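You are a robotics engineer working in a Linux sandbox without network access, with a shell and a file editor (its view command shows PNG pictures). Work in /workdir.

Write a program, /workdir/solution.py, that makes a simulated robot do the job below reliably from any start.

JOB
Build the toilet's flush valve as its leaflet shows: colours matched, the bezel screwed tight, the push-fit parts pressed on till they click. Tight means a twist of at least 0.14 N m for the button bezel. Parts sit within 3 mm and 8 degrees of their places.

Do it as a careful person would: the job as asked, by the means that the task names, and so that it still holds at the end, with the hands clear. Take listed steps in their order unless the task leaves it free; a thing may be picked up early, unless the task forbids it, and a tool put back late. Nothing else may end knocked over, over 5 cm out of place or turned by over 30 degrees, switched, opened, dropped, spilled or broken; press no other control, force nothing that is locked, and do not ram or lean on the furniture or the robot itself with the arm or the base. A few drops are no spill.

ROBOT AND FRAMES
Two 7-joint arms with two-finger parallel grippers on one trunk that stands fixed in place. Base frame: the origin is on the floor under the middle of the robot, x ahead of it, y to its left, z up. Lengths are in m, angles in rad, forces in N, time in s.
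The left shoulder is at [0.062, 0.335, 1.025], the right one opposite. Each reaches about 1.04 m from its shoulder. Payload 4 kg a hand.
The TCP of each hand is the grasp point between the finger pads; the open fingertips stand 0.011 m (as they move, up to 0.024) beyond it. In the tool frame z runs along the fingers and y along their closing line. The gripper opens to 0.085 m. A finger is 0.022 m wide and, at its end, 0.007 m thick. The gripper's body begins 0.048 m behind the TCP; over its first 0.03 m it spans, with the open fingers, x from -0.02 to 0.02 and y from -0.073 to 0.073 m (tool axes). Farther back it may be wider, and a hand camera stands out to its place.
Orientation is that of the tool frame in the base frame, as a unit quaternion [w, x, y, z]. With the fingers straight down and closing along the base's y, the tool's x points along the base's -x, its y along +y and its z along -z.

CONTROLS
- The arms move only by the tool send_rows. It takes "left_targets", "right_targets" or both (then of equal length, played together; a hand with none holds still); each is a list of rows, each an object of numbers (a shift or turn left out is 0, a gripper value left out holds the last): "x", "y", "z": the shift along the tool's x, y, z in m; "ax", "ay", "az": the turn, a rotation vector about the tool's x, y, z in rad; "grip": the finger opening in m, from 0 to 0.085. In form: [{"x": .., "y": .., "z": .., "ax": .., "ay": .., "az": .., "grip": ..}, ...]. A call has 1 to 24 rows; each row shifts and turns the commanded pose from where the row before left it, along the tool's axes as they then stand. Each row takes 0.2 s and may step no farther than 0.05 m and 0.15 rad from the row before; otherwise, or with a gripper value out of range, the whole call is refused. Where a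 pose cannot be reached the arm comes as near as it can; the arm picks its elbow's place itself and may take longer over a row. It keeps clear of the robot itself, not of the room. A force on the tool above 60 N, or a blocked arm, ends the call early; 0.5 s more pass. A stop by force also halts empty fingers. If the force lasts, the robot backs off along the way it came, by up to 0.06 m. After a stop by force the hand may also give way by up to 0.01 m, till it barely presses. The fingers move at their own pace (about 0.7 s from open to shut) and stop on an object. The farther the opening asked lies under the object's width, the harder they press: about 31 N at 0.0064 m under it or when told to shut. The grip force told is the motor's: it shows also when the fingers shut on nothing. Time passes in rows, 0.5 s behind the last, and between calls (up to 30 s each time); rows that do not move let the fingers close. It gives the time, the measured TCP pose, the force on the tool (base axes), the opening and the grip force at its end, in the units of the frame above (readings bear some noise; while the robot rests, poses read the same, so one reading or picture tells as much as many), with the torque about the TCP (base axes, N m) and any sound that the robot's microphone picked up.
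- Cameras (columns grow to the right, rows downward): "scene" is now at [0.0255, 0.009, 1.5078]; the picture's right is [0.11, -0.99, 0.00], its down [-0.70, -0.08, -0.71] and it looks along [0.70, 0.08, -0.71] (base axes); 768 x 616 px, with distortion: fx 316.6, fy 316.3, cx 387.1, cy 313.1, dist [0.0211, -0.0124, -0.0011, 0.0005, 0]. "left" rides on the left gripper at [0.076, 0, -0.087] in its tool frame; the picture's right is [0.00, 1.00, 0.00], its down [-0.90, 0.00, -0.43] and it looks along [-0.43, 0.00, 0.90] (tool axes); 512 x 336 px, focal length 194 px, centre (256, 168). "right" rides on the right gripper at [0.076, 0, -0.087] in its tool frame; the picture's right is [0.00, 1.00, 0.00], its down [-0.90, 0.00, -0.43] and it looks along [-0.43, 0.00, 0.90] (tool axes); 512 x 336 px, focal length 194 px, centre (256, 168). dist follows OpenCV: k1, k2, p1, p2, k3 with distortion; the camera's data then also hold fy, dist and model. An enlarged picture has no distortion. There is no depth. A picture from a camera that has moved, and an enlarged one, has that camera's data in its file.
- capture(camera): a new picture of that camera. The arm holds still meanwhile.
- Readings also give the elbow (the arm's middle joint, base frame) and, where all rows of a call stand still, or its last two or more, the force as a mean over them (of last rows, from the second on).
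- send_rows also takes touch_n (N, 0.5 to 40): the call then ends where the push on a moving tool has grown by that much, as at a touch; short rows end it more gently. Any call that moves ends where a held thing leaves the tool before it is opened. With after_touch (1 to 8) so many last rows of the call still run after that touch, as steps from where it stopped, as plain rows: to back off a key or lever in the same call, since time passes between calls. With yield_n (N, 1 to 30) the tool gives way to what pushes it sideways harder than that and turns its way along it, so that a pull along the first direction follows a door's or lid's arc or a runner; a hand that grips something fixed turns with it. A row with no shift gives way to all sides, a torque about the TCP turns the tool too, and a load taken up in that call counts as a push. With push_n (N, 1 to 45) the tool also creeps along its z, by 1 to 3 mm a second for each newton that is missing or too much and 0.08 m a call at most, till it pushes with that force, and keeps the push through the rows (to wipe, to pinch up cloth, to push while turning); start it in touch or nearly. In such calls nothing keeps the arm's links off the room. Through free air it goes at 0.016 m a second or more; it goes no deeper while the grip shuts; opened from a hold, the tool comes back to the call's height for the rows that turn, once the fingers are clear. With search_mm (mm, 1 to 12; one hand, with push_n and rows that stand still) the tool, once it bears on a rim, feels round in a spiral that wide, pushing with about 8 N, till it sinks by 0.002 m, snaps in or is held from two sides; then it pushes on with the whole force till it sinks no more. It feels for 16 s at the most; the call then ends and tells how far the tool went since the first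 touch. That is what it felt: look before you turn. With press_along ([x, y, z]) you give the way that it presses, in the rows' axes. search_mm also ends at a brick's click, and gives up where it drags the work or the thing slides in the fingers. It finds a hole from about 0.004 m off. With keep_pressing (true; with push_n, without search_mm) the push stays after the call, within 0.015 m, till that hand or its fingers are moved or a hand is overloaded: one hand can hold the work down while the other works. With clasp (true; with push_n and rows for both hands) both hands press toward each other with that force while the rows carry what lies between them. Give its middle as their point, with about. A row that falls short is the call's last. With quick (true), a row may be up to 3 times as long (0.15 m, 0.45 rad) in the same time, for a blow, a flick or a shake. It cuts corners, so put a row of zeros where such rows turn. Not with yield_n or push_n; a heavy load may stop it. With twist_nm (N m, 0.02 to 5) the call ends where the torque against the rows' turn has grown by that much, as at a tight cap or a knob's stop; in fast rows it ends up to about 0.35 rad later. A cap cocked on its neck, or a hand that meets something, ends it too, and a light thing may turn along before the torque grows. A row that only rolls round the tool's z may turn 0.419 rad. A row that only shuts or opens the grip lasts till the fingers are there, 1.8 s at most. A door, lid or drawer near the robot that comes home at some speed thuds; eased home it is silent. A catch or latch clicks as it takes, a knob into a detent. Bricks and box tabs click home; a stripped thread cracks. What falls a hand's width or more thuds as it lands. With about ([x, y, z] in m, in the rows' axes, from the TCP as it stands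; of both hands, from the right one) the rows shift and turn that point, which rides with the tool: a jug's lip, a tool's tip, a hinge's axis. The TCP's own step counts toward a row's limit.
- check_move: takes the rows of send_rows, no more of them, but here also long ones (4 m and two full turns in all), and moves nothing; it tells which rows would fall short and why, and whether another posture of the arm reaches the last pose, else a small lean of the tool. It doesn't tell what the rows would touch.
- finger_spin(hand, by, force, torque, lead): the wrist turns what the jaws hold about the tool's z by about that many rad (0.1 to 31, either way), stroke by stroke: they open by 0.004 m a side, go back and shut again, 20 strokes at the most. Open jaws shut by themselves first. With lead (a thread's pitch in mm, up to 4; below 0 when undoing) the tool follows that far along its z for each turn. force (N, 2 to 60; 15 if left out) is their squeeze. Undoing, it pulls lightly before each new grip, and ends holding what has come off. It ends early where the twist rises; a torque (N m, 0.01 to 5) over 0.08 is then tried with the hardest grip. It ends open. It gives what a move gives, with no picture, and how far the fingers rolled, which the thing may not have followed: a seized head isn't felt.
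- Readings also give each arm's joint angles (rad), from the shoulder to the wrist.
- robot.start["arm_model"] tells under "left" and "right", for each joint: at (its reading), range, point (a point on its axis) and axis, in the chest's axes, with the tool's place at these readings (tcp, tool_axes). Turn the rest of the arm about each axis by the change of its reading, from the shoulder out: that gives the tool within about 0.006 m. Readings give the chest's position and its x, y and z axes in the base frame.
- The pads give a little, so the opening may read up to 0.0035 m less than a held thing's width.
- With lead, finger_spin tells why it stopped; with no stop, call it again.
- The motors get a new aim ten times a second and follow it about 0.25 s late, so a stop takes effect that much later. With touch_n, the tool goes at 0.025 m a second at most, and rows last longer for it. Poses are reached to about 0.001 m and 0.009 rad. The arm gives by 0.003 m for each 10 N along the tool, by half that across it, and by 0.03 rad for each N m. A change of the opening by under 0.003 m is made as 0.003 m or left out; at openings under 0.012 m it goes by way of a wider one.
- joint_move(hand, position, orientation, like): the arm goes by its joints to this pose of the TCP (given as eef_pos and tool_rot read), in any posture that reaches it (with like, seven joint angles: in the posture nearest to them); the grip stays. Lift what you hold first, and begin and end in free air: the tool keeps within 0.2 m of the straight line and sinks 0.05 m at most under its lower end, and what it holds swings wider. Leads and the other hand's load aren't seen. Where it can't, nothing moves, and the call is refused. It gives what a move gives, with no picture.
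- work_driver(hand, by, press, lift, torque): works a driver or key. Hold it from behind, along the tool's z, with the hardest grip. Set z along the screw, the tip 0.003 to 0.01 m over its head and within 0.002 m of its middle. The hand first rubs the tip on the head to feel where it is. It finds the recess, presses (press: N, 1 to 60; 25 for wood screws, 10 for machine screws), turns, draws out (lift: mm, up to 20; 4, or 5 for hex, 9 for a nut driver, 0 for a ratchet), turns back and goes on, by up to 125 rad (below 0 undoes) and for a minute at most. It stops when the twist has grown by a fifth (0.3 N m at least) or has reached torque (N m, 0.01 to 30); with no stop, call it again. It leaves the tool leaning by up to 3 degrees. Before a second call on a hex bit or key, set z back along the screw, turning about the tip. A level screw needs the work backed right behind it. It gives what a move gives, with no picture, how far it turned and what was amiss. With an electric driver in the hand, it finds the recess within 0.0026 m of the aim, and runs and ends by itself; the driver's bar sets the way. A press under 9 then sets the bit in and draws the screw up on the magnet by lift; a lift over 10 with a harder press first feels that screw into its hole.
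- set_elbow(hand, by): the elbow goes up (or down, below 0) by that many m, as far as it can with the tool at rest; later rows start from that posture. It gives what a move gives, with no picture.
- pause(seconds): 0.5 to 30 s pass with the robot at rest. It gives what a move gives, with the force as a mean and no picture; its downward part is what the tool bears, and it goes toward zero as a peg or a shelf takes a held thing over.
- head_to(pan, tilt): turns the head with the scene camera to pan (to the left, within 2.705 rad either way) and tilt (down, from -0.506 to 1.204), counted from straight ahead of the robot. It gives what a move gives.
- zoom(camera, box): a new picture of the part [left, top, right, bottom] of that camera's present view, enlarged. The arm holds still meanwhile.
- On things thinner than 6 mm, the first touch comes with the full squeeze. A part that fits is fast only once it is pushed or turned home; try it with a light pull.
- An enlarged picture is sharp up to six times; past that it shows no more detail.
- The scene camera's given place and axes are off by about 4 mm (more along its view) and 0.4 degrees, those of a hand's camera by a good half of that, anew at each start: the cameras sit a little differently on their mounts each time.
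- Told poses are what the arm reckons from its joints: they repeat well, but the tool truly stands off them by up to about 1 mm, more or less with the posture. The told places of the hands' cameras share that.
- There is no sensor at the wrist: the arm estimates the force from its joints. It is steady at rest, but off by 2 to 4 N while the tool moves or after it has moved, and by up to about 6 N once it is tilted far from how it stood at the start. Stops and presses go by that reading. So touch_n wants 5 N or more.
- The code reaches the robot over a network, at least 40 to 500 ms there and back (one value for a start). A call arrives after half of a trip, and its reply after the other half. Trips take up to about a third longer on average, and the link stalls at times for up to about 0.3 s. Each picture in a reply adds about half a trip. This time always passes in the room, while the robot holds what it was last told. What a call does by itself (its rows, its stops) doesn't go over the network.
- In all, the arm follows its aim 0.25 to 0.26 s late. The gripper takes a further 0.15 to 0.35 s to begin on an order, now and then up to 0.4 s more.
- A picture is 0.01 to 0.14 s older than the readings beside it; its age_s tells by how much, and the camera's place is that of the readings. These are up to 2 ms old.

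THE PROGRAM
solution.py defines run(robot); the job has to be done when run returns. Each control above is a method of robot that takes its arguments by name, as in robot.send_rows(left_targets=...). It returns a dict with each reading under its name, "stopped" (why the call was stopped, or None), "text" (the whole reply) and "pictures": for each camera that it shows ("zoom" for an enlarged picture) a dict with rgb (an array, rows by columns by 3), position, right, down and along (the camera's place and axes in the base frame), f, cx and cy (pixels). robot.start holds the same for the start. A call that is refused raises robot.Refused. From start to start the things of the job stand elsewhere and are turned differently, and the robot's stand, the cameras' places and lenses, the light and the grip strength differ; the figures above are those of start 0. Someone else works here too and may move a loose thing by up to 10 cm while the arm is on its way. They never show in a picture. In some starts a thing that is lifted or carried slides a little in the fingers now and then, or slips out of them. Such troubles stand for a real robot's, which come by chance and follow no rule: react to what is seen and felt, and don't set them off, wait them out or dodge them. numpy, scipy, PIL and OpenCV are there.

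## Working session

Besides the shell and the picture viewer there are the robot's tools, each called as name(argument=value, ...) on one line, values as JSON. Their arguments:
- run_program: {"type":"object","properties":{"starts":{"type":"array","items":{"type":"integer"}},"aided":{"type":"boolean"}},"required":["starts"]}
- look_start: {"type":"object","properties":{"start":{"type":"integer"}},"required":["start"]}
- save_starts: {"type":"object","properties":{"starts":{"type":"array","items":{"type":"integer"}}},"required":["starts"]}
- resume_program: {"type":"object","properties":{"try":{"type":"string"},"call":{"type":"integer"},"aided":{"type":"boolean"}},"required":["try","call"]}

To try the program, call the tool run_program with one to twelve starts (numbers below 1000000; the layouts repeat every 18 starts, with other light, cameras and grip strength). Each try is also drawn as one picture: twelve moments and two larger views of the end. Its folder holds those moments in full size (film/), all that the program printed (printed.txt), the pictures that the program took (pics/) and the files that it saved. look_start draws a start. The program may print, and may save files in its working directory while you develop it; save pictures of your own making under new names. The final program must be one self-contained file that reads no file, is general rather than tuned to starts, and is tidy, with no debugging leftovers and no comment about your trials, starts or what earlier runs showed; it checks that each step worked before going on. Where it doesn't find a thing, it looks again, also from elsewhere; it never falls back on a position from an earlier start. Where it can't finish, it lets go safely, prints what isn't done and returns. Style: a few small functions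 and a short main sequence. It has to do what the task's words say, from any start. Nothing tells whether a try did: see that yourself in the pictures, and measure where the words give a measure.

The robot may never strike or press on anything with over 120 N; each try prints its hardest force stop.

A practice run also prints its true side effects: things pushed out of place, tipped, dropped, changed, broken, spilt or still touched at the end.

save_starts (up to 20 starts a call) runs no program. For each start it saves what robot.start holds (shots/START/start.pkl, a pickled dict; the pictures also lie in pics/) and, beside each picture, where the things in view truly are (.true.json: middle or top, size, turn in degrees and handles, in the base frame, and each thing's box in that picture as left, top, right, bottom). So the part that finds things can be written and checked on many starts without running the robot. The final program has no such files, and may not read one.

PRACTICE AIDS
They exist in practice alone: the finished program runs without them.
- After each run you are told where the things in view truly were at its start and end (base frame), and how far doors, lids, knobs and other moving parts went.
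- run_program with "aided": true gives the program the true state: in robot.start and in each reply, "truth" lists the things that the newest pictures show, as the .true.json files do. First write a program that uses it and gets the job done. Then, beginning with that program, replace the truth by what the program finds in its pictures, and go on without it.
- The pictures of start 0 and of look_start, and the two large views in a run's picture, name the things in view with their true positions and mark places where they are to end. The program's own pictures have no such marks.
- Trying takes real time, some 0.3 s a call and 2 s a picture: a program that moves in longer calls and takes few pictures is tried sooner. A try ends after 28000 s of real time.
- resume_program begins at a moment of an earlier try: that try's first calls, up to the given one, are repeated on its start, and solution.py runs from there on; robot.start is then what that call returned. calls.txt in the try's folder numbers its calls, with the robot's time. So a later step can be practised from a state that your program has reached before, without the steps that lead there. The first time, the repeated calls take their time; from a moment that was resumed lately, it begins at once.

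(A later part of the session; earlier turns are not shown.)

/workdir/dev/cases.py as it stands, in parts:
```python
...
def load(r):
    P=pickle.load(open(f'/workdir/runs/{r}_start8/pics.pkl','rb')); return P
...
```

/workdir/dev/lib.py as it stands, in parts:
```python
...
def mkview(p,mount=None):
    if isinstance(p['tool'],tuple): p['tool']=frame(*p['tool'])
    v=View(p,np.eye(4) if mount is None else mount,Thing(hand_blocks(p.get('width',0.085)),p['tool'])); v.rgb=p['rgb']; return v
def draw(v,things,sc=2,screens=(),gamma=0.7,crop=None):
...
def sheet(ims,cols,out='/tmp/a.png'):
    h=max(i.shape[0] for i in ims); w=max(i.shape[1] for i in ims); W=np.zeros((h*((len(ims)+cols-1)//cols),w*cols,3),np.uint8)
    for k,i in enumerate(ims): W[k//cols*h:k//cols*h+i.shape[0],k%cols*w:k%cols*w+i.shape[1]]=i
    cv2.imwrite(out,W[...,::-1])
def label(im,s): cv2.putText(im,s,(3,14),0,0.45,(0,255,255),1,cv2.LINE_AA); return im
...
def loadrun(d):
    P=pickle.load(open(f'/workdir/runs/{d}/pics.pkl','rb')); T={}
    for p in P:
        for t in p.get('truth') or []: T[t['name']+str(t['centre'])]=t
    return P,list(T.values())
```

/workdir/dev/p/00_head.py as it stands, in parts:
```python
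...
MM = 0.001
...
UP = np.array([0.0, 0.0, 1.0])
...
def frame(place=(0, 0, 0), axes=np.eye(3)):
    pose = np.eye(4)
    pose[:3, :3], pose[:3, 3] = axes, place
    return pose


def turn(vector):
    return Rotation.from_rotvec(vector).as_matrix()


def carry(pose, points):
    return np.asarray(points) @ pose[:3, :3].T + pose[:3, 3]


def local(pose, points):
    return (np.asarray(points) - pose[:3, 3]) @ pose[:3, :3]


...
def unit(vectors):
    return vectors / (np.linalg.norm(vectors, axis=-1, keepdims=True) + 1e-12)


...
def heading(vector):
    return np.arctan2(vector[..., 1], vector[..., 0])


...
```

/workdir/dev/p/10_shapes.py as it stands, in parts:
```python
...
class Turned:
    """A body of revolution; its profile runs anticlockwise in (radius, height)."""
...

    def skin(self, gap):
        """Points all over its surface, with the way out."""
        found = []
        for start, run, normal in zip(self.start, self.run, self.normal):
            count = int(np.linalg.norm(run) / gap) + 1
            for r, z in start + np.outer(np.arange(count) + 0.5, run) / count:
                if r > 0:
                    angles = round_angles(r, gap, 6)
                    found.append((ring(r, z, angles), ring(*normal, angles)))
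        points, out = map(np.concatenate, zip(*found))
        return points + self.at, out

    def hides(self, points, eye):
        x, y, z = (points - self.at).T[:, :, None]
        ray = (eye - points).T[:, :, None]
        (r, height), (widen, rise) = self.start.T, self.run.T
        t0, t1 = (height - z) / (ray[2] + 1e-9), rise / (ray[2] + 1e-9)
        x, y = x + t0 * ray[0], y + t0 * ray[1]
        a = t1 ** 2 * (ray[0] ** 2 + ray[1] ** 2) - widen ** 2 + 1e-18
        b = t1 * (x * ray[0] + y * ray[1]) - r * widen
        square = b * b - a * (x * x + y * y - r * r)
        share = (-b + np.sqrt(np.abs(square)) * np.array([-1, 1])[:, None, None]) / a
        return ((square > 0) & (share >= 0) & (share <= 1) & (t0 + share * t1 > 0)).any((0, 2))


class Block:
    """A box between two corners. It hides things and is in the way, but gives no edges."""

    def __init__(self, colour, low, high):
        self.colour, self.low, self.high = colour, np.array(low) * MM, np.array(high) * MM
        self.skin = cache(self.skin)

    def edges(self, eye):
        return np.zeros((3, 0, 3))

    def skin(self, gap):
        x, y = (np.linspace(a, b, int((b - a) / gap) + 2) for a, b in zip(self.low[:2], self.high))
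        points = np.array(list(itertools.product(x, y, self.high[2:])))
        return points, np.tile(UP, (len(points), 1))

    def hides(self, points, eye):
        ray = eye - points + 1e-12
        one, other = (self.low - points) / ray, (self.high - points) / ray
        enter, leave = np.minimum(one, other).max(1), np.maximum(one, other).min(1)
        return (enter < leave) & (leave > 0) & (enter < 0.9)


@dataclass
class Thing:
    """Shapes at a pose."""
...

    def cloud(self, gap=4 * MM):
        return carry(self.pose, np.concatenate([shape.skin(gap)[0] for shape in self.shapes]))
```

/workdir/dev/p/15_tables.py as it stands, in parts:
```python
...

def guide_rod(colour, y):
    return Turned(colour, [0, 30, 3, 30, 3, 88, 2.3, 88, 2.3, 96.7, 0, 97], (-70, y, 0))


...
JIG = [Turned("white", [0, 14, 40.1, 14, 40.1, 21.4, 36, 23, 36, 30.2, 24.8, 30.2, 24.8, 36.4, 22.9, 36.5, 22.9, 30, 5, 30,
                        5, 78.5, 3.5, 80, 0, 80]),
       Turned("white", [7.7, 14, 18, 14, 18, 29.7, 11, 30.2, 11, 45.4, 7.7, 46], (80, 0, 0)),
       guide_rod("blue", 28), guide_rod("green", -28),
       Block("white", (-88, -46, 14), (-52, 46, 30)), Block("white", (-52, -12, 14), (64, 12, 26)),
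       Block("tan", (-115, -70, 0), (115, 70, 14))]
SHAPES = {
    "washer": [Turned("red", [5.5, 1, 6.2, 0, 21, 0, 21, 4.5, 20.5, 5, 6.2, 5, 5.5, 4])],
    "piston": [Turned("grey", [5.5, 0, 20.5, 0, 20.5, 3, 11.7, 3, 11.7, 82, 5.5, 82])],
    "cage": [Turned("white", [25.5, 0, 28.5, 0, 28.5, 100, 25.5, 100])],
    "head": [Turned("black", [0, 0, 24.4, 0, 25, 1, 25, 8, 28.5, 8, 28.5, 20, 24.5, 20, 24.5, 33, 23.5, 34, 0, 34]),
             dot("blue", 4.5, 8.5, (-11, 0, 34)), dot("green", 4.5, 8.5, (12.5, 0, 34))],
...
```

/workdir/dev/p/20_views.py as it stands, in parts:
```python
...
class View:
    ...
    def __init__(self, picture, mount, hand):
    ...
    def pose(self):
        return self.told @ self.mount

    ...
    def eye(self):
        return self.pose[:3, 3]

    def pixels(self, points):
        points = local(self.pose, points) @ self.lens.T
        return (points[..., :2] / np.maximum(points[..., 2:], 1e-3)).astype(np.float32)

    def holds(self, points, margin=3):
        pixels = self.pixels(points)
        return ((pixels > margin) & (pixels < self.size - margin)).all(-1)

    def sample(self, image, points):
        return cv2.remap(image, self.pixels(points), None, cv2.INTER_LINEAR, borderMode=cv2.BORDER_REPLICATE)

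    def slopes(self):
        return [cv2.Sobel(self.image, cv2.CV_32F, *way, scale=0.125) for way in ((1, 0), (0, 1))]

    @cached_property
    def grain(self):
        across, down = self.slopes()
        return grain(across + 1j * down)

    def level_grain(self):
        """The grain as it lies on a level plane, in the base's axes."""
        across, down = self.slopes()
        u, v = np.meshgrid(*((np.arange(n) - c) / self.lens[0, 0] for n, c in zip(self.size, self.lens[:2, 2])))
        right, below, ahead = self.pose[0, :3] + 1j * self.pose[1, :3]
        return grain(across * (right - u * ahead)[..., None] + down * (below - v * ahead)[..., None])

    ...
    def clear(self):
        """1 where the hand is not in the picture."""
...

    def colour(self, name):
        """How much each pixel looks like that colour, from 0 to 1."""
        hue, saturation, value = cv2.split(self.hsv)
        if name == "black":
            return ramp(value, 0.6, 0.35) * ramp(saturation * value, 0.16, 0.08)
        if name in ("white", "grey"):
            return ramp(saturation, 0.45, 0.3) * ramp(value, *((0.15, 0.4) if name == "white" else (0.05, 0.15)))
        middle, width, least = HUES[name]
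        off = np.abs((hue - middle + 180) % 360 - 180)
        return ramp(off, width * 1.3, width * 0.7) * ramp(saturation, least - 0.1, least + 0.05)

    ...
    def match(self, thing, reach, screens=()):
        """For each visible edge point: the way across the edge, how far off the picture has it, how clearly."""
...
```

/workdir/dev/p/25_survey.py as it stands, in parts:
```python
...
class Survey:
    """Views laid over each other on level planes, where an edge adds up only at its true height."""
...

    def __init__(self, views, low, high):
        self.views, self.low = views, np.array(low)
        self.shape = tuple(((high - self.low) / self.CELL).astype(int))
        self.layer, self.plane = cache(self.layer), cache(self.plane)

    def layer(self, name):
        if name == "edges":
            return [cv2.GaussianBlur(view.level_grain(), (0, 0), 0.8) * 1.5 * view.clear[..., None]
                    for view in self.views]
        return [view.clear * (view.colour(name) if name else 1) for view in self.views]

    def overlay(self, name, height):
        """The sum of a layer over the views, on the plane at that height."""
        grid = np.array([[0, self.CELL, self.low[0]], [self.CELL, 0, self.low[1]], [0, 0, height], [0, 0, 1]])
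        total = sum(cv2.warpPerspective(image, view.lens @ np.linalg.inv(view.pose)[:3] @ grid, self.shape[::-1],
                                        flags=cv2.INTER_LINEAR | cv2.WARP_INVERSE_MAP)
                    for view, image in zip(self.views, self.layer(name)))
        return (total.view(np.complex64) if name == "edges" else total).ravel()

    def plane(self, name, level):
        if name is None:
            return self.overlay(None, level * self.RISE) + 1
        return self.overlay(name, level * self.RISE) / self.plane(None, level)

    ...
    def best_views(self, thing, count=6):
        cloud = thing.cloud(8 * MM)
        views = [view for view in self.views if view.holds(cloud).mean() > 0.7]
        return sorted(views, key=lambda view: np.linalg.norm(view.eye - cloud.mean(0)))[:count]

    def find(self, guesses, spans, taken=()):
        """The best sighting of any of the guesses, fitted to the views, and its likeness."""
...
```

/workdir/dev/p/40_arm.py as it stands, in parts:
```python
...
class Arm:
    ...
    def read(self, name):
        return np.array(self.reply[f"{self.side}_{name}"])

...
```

```bash
cd /workdir; cat dev/exp1.py; ls runs; cat runs/023_start0/printed.txt | head -30; ls runs/023_start0 runs/023_start0/film; cat dev/cases.py
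```

```text
OUT=[]
def T_(n): return TR[n]
def base(n):
    t=TR[n]; return np.array([t['centre'][0],t['centre'][1],t['foot_top_z'][0]])
def show(n):
    t=TR[n]; print('   truth',n,t['centre'],t['yaw'],t['tilt'],t['foot_top_z'])
def settle(A,hold,target,tol=0.00035):
    for i in range(5):
        e=target-(A.pose@hold)[:3,3]; e[2]=0
        if np.linalg.norm(e)<tol: break
        d=A.pose[:3,:3].T@e*0.8; A.send([dict(x=d[0],y=d[1],z=d[2])])
    print('   settle',i,(e*1000).round(2))
def pick(A,n,dia,low,yaw,lean,safe=1.03):
    B=base(n); R=aim(yaw,lean); g=low+0.008*np.cos(lean)+0.011*abs(np.sin(lean))
    G=frame(B+[0,0,g]-R[:,2]*(tip(dia)-0.008),R)
    A.go(frame([*A.pose[:2,3],max(safe,A.pose[2,3])],A.pose[:3,:3])); A.grip(min(0.085,dia+0.012))
    A.go(frame([*G[:2,3],safe],R)); A.go(up(G,0.03)); A.go(G,step=0.01,touch_n=8); 
    hold=np.linalg.inv(G)@frame(B); settle(A,hold,B)
    A.grip(max(0,dia-0.008)); A.say('grip '+n)
    hold=np.linalg.inv(A.pose)@frame(B)
    A.go(up(A.pose,0.03),step=0.01); A.go(frame([*G[:2,3],safe+g],R))
    return hold
def side(O,A,hold,n,h,half):
    P=(A.pose@hold)[:3,3]+[0,0,h/2]; sg=1 if O.side=='right' else -1
    O.go(look_pose(P,sg*1.35,2.0,0.24)); O.rest()
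    p=O.zoom(P,half); p.update(name=n,kind='side',part=A.pose@hold); OUT.append(p)
def place(A,hold,n,dia,S,engage,yaw,lean,push=0,O=None,h=0.03,half=0.04,drop=0.0):
    R=aim(yaw,lean); G=frame(S-R@hold[:3,3],R)
    A.go(frame([*G[:2,3],max(A.pose[2,3],G[2,3]+engage+0.03)],R))
    A.go(up(G,engage+0.02)); A.rest()
    p=A.zoom(S+[0,0,engage+0.02+h/2],max(0.04,half)); p.update(name=n,kind='own',part=A.pose@hold); OUT.append(p); show(n)
    if O is not None:
        P=S+[0,0,engage+0.012+h/2]; p=O.zoom(P,half+0.008); p.update(name=n,kind='side',part=A.pose@hold); OUT.append(p)
    A.go(up(G,engage+0.003),step=0.01); settle(A,hold,S)
    A.go(up(A.pose,-(A.pose[2,3]-G[2,3])+drop-(0 if drop else 0.003)),step=0.005,touch_n=6); A.say('down'); print('   above seat',((A.pose@hold)[2,3]-S[2])*1000)
    if push:
        for f in push:
            A.send([{}]*10,push_n=f,press_along=A.down()); A.say('push%d'%f); print('   above seat',((A.pose@hold)[2,3]-S[2])*1000)
            if 'snap' in A.r['text']: break
    A.grip(min(0.085,dia+0.012)); A.say('open')
    A.go(up(A.pose,0.05),step=0.02); A.rest(); A.say('up')
    p=A.zoom(S+[0,0,h/2],0.07); p.update(name=n,kind='after'); OUT.append(p); show(n); show('flush valve outlet')
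def spin_rows(A,axis_pt,angle,step=0.14):
    T=A.pose; n=int(np.ceil(abs(angle)/step)); Rz=Rot.from_rotvec([0,0,angle/n]).as_matrix()
    W=frame(axis_pt-Rz@axis_pt,Rz); D=np.linalg.inv(T)@W@T
    return [dict(zip(['x','y','z','ax','ay','az'],map(float,[*D[:3,3],*Rot.from_matrix(D[:3,:3]).as_rotvec()])))]*n
def st():
    print('      ',' '.join(f"{n.split()[-1]}:{TR[n]['yaw']},{TR[n]['foot_top_z'][0]}" for n in ('button bezel','valve head','valve cage','flush valve outlet')))
002_start1
003_start0
004_start8
005_start1
006_start8
007_start8
008_start8
009_start8
010_start8
011_start8
012_start8
013_start8
014_start8
015_start8
016_start8
017_start8
018_start8
019_start8
020_start0
020_start15
020_start5
021_start24
021_start30
021_start34
021_start35
022_start0
022_start10
022_start16
022_start5
022_start6
022_start9
023_start0
023_start10
023_start14
023_start16
023_start5
023_start6
023_start9
cpu 7 pics 24
runs/023_start0:
calls.txt
film
film.png
found.pkl
mount.pkl
pics
pics.pkl
printed.txt
solution.py

runs/023_start0/film:
00_0s.png
01_11s.png
02_24s.png
03_34s.png
04_45s.png
05_58s.png
06_71s.png
07_84s.png
08_104s.png
09_117s.png
10_133s.png
11_145s.png
exec(open('/workdir/dev/lib.py').read())
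np.set_printoptions(suppress=True,linewidth=150)
def load(r):
    P=pickle.load(open(f'/workdir/runs/{r}_start8/pics.pkl','rb')); return P
P6,T6=load('006'); M=pickle.load(open('/workdir/dev/m8.pkl','rb')); M.setdefault('right',np.eye(4))
CASES={}
for k,i in {'washer':11,'piston':13,'tube':15,'cage':17,'head':19,'bezel':21,'blue float':23,'green float':25,'stop':27,'funnel':29,'large button':31,'small button':33,'green rod':35,'blue rod':37}.items():
    t=T6[NAMES[k]]
    CASES[k]=[(frame([*t['centre'][:2],t['foot_top_z'][0]],turn([0,0,np.radians(t['yaw'])])),P6[j]) for j in (i,i+1)]
for r,ks in {'009':{0:'washer',3:'piston',6:'cage',9:'head',12:'bezel'},'014':{4:'green rod',8:'small button',12:'large button'},'015':{0:'blue rod',8:'blue float',12:'green float',20:'stop'},'017':{4:'stop',12:'tube',16:'funnel'}}.items():
    P=load(r)
    for i,k in ks.items():
        for j in (i,i+1):
            if P[j].get('hand'): CASES[k].append((P[j]['part'],P[j]))
def pairs(k,slack=(.001,.001,.0007,.003,.003,.1)):
    out=[]
    for pose,p in CASES[k]:
        v=mkview(p,M[p['hand']]); th=Thing(SHAPES[k],pose if (k!='head' or 'name' in p) else pose@frame(axes=turn([0,0,np.radians(-87)])))
        out.append((fit(search(th,[v],[.005,.005,0],v.pose[:3,:3]),[v],np.array(slack)),v,th))
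    return out
```

View /workdir/start0/pics/000_scene.png

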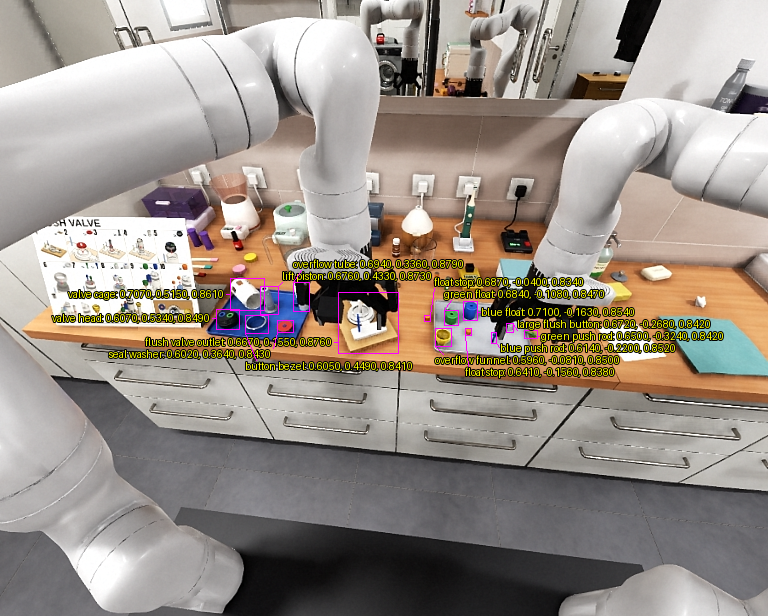

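```bash
cd /workdir; cat > /tmp/v.py <<'E'
exec(open('/workdir/dev/lib.py').read())
P,T=loadrun(sys.argv[1]); idx=eval(sys.argv[2])
sheet([label(P[i]['rgb'].copy(),str(i)) for i in idx],int(sys.argv[3]) if len(sys.argv)>3 else 3)
E
OMP_NUM_THREADS=1 python3 /tmp/v.py 023_start0 "[2,3,4,5,6,7,8,9,10,11,12,13]"; python3 - <<'E'
import pickle
P=pickle.load(open('/workdir/runs/023_start0/pics.pkl','rb'))
print(P[0].keys()); print(P[4]['truth'][0]); print(P[4]['f'],P[4]['cx'],P[4]['cy'])
print(sorted({t['name'] for p in P for t in p['truth']}))
E
```

```text
dict_keys(['position', 'right', 'down', 'along', 'f', 'cx', 'cy', 'age_s', 'rgb', 'tool', 'hand', 'width', 'kind', 'truth', 'mount', 'tag', 'time'])
{'name': 'flush valve outlet', 'centre': [0.667, 0.155, 0.876], 'size': [0.23, 0.14, 0.097], 'yaw': 28.0, 'tilt': 0, 'foot_top_z': [0.828, 0.925]}
328.1 256.0 284.8
['blue float', 'blue push rod', 'button bezel', 'float stop', 'flush valve outlet', 'green float', 'green push rod', 'large flush button', 'lift piston', 'overflow funnel', 'overflow tube', 'seal washer', 'small flush button', 'valve cage', 'valve head']
```

View /tmp/a.png

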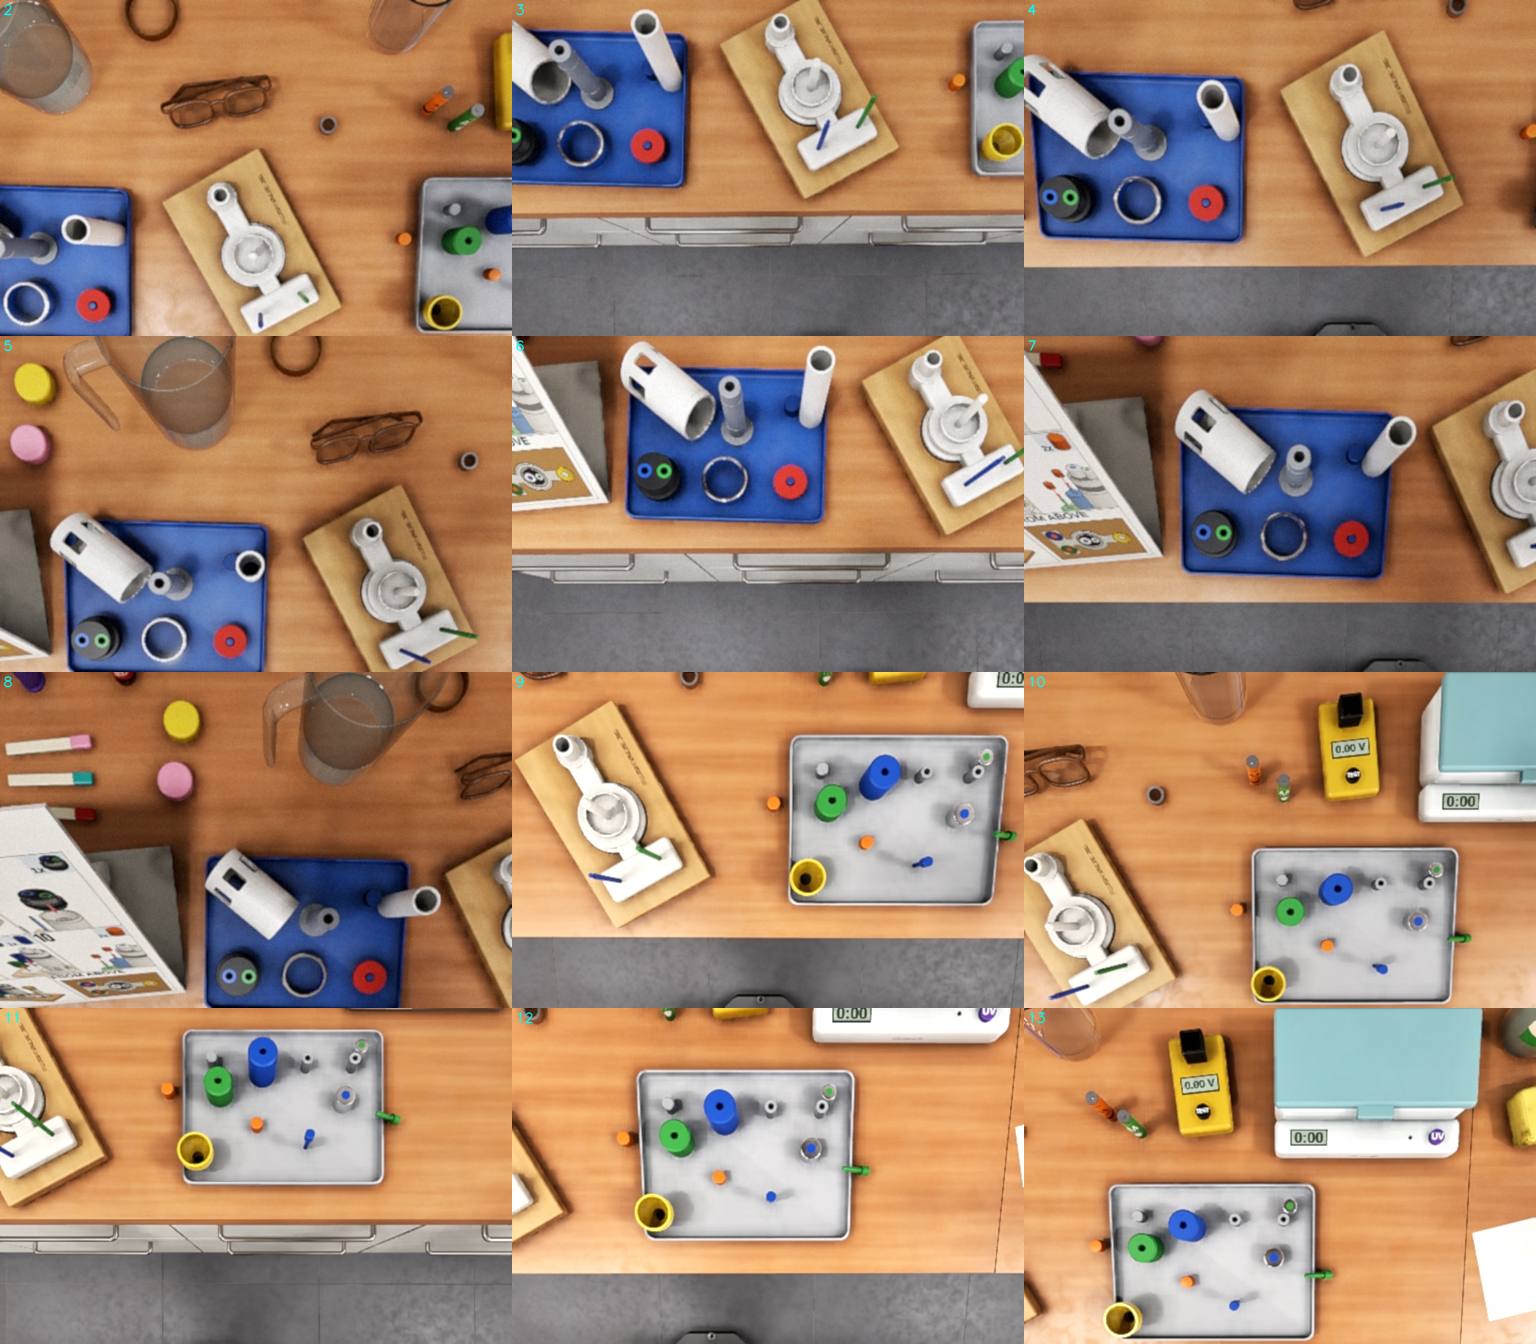

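```bash
cd /workdir; cat > /tmp/st.py <<'E'
exec(open('/workdir/dev/lib.py').read())
def relief(self, floor):
    rays=[]
    for view, layer in zip(self.views, self.layer("edges")):
        edges=cv2.Canny((view.image*250).astype(np.uint8),40,80,L2gradient=True)
        v,u=np.nonzero(edges*view.clear)
        d=np.c_[u,v,np.ones(len(u))]@np.linalg.inv(view.lens).T@view.pose[:3,:3].T
        rays.append(np.c_[np.tile(view.eye,(len(u),1)),d/d[:,2:],layer[v,u]])
    rays=np.concatenate(rays).astype(np.float32); way=unit(rays[:,6:])@np.array([1,-1j],np.complex64)
    heights=floor+self.RISE*np.arange(-1,100); scores=[]
    for h in heights:
        n=self.overlay(None,h); plane=(self.overlay("edges",h)/(n+2)).reshape(self.shape)
        ij=np.rint((rays[:,:2]+rays[:,3:5]*(h-rays[:,2:3])-self.low)/self.CELL).astype(int)
        inside=((ij>=0)&(ij<self.shape)).all(1)
        scores.append((plane[tuple((ij*inside[:,None]).T)]*way).real*inside)
    scores=np.array(scores); best=scores.argmax(0); s=scores.max(0)
    pts=rays[:,:3]+rays[:,3:6]*(heights[best]-rays[:,2])[:,None]
    return pts,s,scores
for d in sys.argv[1:]:
    P,T=loadrun(d); M,J=pickle.load(open(f'runs/{d}/mount.pkl','rb'))
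    V=[mkview(p,M[p['hand']]) for p in P[:18]]; t0=time.time()
    S=Survey(V,[0.3,-0.7],[0.95,0.72]); pts,s,sc=relief(S,J[2,3]); print(len(pts),time.time()-t0)
    pickle.dump((pts,s,sc.astype(np.float16)),open(f'/tmp/{d}_rel.pkl','wb'))
E
cat > /tmp/st2.py <<'E'
exec(open('/workdir/dev/lib.py').read())
ims=[]
for d in sys.argv[2:]:
    pts,s,sc=pickle.load(open(f'/tmp/{d}_rel.pkl','rb')); 
    k=s>float(sys.argv[1]); p=pts[k]; p=p[np.argsort(p[:,2])]
    im=np.zeros((650,1420,3),np.uint8); h=(p[:,2]-.828)*1e3
    c=cv2.applyColorMap(np.clip(np.sqrt(np.maximum(h,0)/300)*255,0,255).astype(np.uint8),cv2.COLORMAP_TURBO)[:,0,::-1]
    for q,cc in zip(p,c): cv2.circle(im,(int((.72-q[1])*1e3),int((.95-q[0])*1e3)),1,tuple(map(int,cc)),-1)
    ims.append(im)
sheet(ims,1)
E
export OMP_NUM_THREADS=1; python3 /tmp/st.py 023_start0 & python3 /tmp/st.py 023_start5; wait; python3 /tmp/st2.py 0.35 023_start0 023_start5
```

```text
149391 17.63780975341797
166426 17.740073919296265
```

View /tmp/a.png

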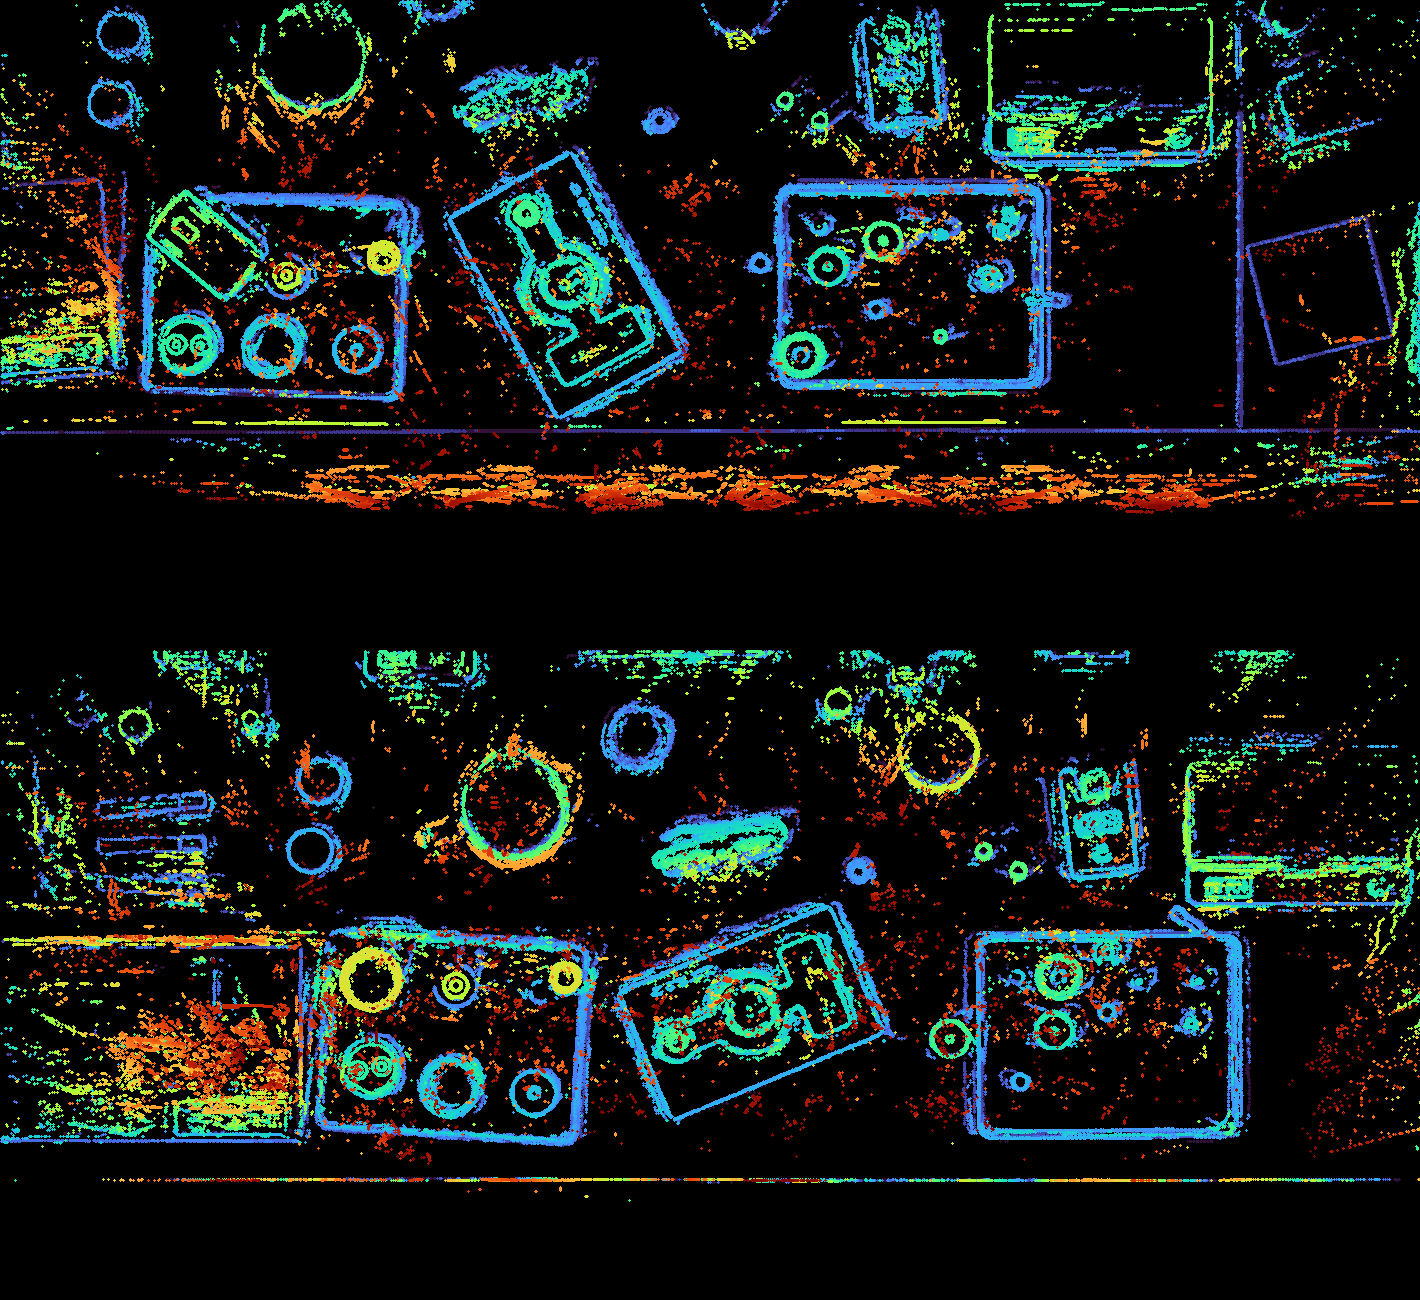

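```bash
cd /workdir; python3 - <<'E'
import re
p='dev/p/10_shapes.py'; s=open(p).read()
old=s[s.index("    def skin(self, gap):\n        x, y = (np.linspace"):s.index("    def hides(self, points, eye):\n        ray = eye - points + 1e-12")]
new='''    def skin(self, gap):
        points = np.array(list(itertools.product(*(np.linspace(low, high, int((high - low) / gap) + 2)
                                                   for low, high in zip(self.low, self.high)))))
        out = 1.0 * (points == self.high) - (points == self.low)
        return points[out.any(1)], unit(out[out.any(1)])

'''
s=s.replace(old,new)
s=s.replace('''    def cloud(self, gap=4 * MM):
''','''    def outlines(self, margin):
        """For each shape, points round it at that margin."""
        skins = (shape.skin(6 * MM) for shape in self.shapes)
        return [carry(self.pose, points + margin * out) for points, out in skins]

    def cloud(self, gap=4 * MM):
''')
open(p,'w').write(s)
p='dev/p/20_views.py'; s=open(p).read()
old=s[s.index("    @cached_property\n    def clear(self):"):s.index("    def colour(self, name):")]
new='''    def clear(self, screens):
        """1 where neither the hand nor one of the screens is in the picture."""
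        mask = np.ones(self.size[::-1], np.float32)
        for thing in (self.hand, *screens):
            for points in thing.outlines(4 * MM):
                if local(self.pose, points)[:, 2].min() > 0.01:
                    cv2.fillConvexPoly(mask, cv2.convexHull(self.pixels(points).astype(int)), 0)
        return mask

'''
s=s.replace(old,new); open(p,'w').write(s)
p='dev/p/25_survey.py'; s=open(p).read()
s=s.replace('''    def __init__(self, views, low, high):
        self.views, self.low = views, np.array(low)
''','''    def __init__(self, views, low, high, screens=()):
        self.views, self.low, self.masks = views, np.array(low), [view.clear(screens) for view in views]
''')
s=s.replace('''            return [cv2.GaussianBlur(view.level_grain(), (0, 0), 0.8) * 1.5 * view.clear[..., None]
                    for view in self.views]
        return [view.clear * (view.colour(name) if name else 1) for view in self.views]
''','''            return [cv2.GaussianBlur(view.level_grain(), (0, 0), 0.8) * 1.5 * mask[..., None]
                    for view, mask in zip(self.views, self.masks)]
        return [mask * (view.colour(name) if name else 1) for view, mask in zip(self.views, self.masks)]
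''')
open(p,'w').write(s)
E
cat > /tmp/st.py <<'E'
exec(open('/workdir/dev/lib.py').read())
def relief(self, floor):
    found=[]
    heights=floor+self.RISE*np.arange(-1,26)
    planes=[(self.overlay("edges",h)/(self.overlay(None,h)+3)).reshape(self.shape) for h in heights]
    for k,(view, layer, mask) in enumerate(zip(self.views, self.layer("edges"), self.masks)):
        v,u=np.nonzero(cv2.Canny((view.image*250).astype(np.uint8),30,60,L2gradient=True)*mask)
        d=np.c_[u,v,np.ones(len(u))]@np.linalg.inv(view.lens).T@view.pose[:3,:3].T
        pts=view.eye+d/d[:,2:]*(heights-view.eye[2])[:,None,None]
        way=unit(layer[v,u])@[1,-1j]
        ij=((pts[...,1::-1]-self.low[::-1])/self.CELL).astype(np.float32)
        scores=np.array([(cv2.remap(pl[...,None].view(np.float32),c[None],None,cv2.INTER_LINEAR).view(np.complex64)[0,:,0]*way).real for pl,c in zip(planes,ij)])
        best=(scores*np.linspace(1,.75,len(heights))[:,None]).argmax(0),np.arange(len(u))
        found.append(np.c_[pts[best],scores[best],np.full(len(u),k)])
    return np.concatenate(found)
for d in sys.argv[1:]:
    P,T=loadrun(d); M,J=pickle.load(open(f'runs/{d}/mount.pkl','rb'))
    known=[Thing(JIG,J)]+[Thing(SHAPES[k],p) for k,p in pickle.load(open(f'runs/{d}/found.pkl','rb'))]
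    V=[mkview(p,M[p['hand']]) for p in P[:18]]; t0=time.time()
    S=Survey(V,[0.38,-0.66],[0.88,0.68],known); R=relief(S,J[2,3]); print(len(R),time.time()-t0)
    pickle.dump(R,open(f'/tmp/{d}_rel.pkl','wb'))
E
cat > /tmp/st2.py <<'E'
exec(open('/workdir/dev/lib.py').read())
ims=[]
for d in sys.argv[4:]:
    R=pickle.load(open(f'/tmp/{d}_rel.pkl','rb')); R=R[R[:,3]>float(sys.argv[1])]
    Q=R[:,:3]*[1,1,.4]; votes=sum(cKDTree(Q[R[:,4]==k]).query(Q,distance_upper_bound=float(sys.argv[3])*MM)[0]<1 for k in range(18))
    p=R[votes>=int(sys.argv[2])]; p=p[np.argsort(p[:,2])]
    im=np.zeros((500,1340,3),np.uint8); h=(p[:,2]-.828)*1e3
    for k,pp in pickle.load(open(f'runs/{d}/found.pkl','rb')):
        for q in Thing(SHAPES[k],pp).cloud(2*MM): cv2.circle(im,(int((.68-q[1])*1e3),int((.88-q[0])*1e3)),1,(90,90,90),-1)
    c=cv2.applyColorMap(np.clip(np.maximum(h,0)/50*255,0,255).astype(np.uint8),cv2.COLORMAP_TURBO)[:,0,::-1]
    for q,cc in zip(p,c): cv2.circle(im,(int((.68-q[1])*1e3),int((.88-q[0])*1e3)),1,tuple(map(int,cc)),-1)
    ims.append(im[60:])
sheet(ims,1)
E
export OMP_NUM_THREADS=1; python3 /tmp/st.py 023_start0 023_start6 023_start9 & python3 /tmp/st.py 023_start5 023_start10 023_start14 023_start16; wait; python3 /tmp/st2.py 0.3 4 1.5 023_start0 023_start5 023_start6
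```

```text
108299 3.498401165008545
107128 3.526716947555542
124163 3.5946390628814697
135582 3.531182289123535
115048 3.5027709007263184
122542 3.592376232147217
126102 2.3973164558410645
```

View /tmp/a.png

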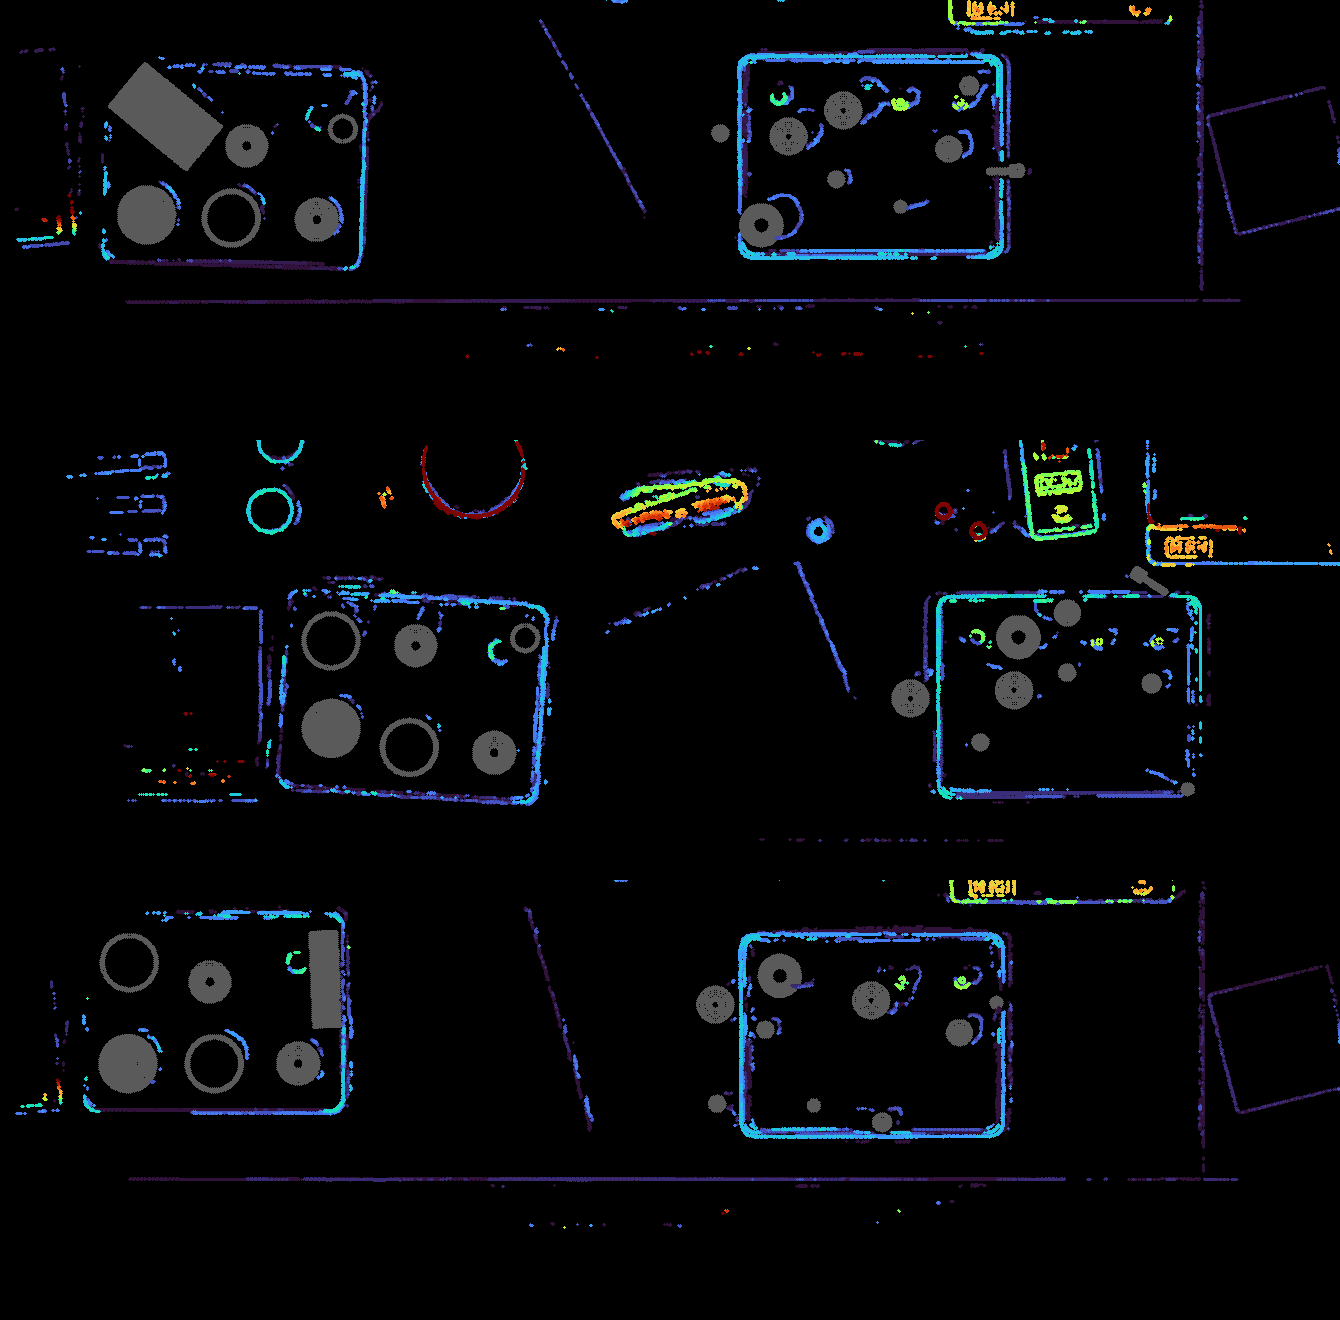

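```bash
cd /workdir; cat > /tmp/tr.py <<'E'
exec(open('/workdir/dev/lib.py').read())
def ortho(V,c,half,h,cell=.5*MM):
    xs=np.arange(-half[0],half[0],cell); ys=np.arange(-half[1],half[1],cell)
    G=np.stack(np.broadcast_arrays(c[0]-xs[:,None],c[1]-ys[None],h),-1); acc=0;n=0
    for v in V:
        m=v.holds(G)[...,None]; acc=acc+v.sample(v.image,G)*m; n=n+m
    return (255*np.clip(acc/(n+1e-6),0,1)**1.6).astype(np.uint8)
d='023_start6'
P,T=loadrun(d); M,J=pickle.load(open(f'runs/{d}/mount.pkl','rb')); V=[mkview(p,M[p['hand']]) for p in P[:18]]
ims=[ortho(V[:9],[.69,.465],[.12,.15],.828+h*MM) for h in (8,12)]+[ortho(V[9:],[.665,-.192],[.12,.15],.828+h*MM) for h in (8,12)]
sheet(ims,2)
E
OMP_NUM_THREADS=1 python3 /tmp/tr.py
```

```text
(no output)
```

View /tmp/a.png

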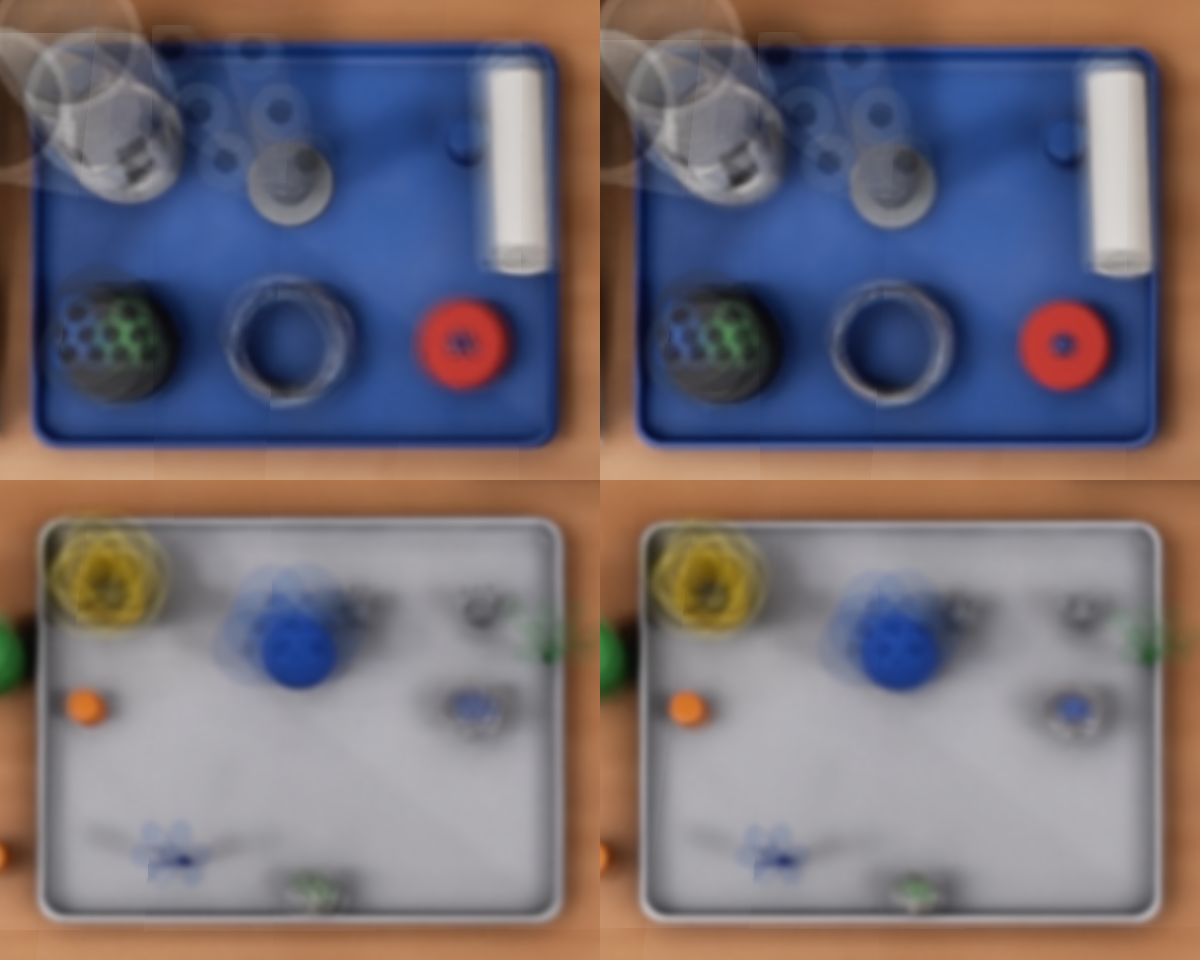

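```bash
cd /workdir; python3 - <<'E'
p='dev/p/10_shapes.py'; s=open(p).read()
s=s.replace('''@dataclass
class Thing:''','''class Rim(Block):
    """A thin wall that gives the edges of its top."""

    def edges(self, eye):
        points, out = self.skin(8 * MM)
        keep = (out[:, 2] > 0) & (np.count_nonzero(out, axis=1) == 2)
        return points[keep], unit(np.cross(UP, out[keep])), out[keep]


@dataclass
class Thing:''')
s=s.replace("It hides things and is in the way, but gives no edges.","It hides things and is in the way, but gives no edges to match.")
s=s.replace('''def guide_rod(colour, y):''','''def tray(colour, *pegs):
    """A tray with pegs, each as (x, y, radius, top)."""
    return [Block(colour, (-96, -126, 0), (96, 126, 4)),
            *(Rim(None, (x, -130, 0), (x + 3.5, 130, 13)) for x in (-100, 96.5)),
            *(Rim(None, (-100, y, 0), (100, y + 3.5, 13)) for y in (-130, 126.5)),
            *(Turned(None, [0, 4, r, 4, r, top, 0, top], (x, y, 0)) for x, y, r, top in pegs)]


def guide_rod(colour, y):''')
open(p,'w').write(s)
p='dev/p/15_tables.py'; s=open(p).read()
s=s.replace('''SHAPES = {''','''TRAYS = [tray("blue", (52, -84, 10, 22), (-48, -84, 12, 13)), tray("grey", (60, 92, 7, 22), (54, -30, 6.5, 27), (54, -90, 6.5, 27))]
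SHAPES = {''')
open(p,'w').write(s)
E
cat > /tmp/tr.py <<'E'
exec(open('/workdir/dev/lib.py').read())
ims=[]
for d in sys.argv[1:]:
    P,T=loadrun(d); M,J=pickle.load(open(f'runs/{d}/mount.pkl','rb')); V=[mkview(p,M[p['hand']]) for p in P[:18]]
    t0=time.time(); S=Survey([mkview(p) for p in P[:18]],[0.38,-0.62],[0.86,0.64])
    hs=np.arange(.72,.94,.006); e=[np.sum(np.abs(S.overlay('edges',h)/(S.overlay(None,h)+3))**4) for h in hs]; print(d,'peak',hs[np.argmax(e)].round(3),np.sort(e)[::-1][[0,1,2,4,8]].round(),time.time()-t0)
    S=Survey(V,[0.38,-0.62],[0.86,0.64]); out=[]
    for sh in TRAYS:
        t0=time.time(); l,t=S.find([Thing(sh,frame([0,0,J[2,3]],turn([0,0,y]))) for y in np.radians(np.arange(0,360,3))],[3,3,3,0,0,3])
        print('   ',round(l,2),(t.pose[:3,3]*1e3).round(1),np.degrees(heading(t.pose[:3,0])).round(1),round(time.time()-t0,1)); out.append(t.pose)
        ims.append(draw(S.best_views(t)[0],[t],2,crop=(560,440)))
    pickle.dump(out,open(f'runs/{d}/trays.pkl','wb'))
sheet(ims,2,f'/tmp/t_{sys.argv[1]}.png')
E
export OMP_NUM_THREADS=1; python3 /tmp/tr.py 023_start0 023_start6 023_start9 & python3 /tmp/tr.py 023_start5 023_start10 023_start14 023_start16; wait
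```

```text
Traceback (most recent call last):
  File "/tmp/tr.py", line 1, in <module>
    exec(open('/workdir/dev/lib.py').read())
    ~~~~^^^^^^^^^^^^^^^^^^^^^^^^^^^^^^^^^^^^
  File "<string>", line 2, in <module>
Traceback (most recent call last):
  File "<string>", line 253, in <module>
NameError: name 'tray' is not defined
  File "/tmp/tr.py", line 1, in <module>
    exec(open('/workdir/dev/lib.py').read())
    ~~~~^^^^^^^^^^^^^^^^^^^^^^^^^^^^^^^^^^^^
  File "<string>", line 2, in <module>
  File "<string>", line 253, in <module>
NameError: name 'tray' is not defined
```

View /tmp/t_023_start0.png

```text
The path /tmp/t_023_start0.png does not exist. Please provide a valid path.
```

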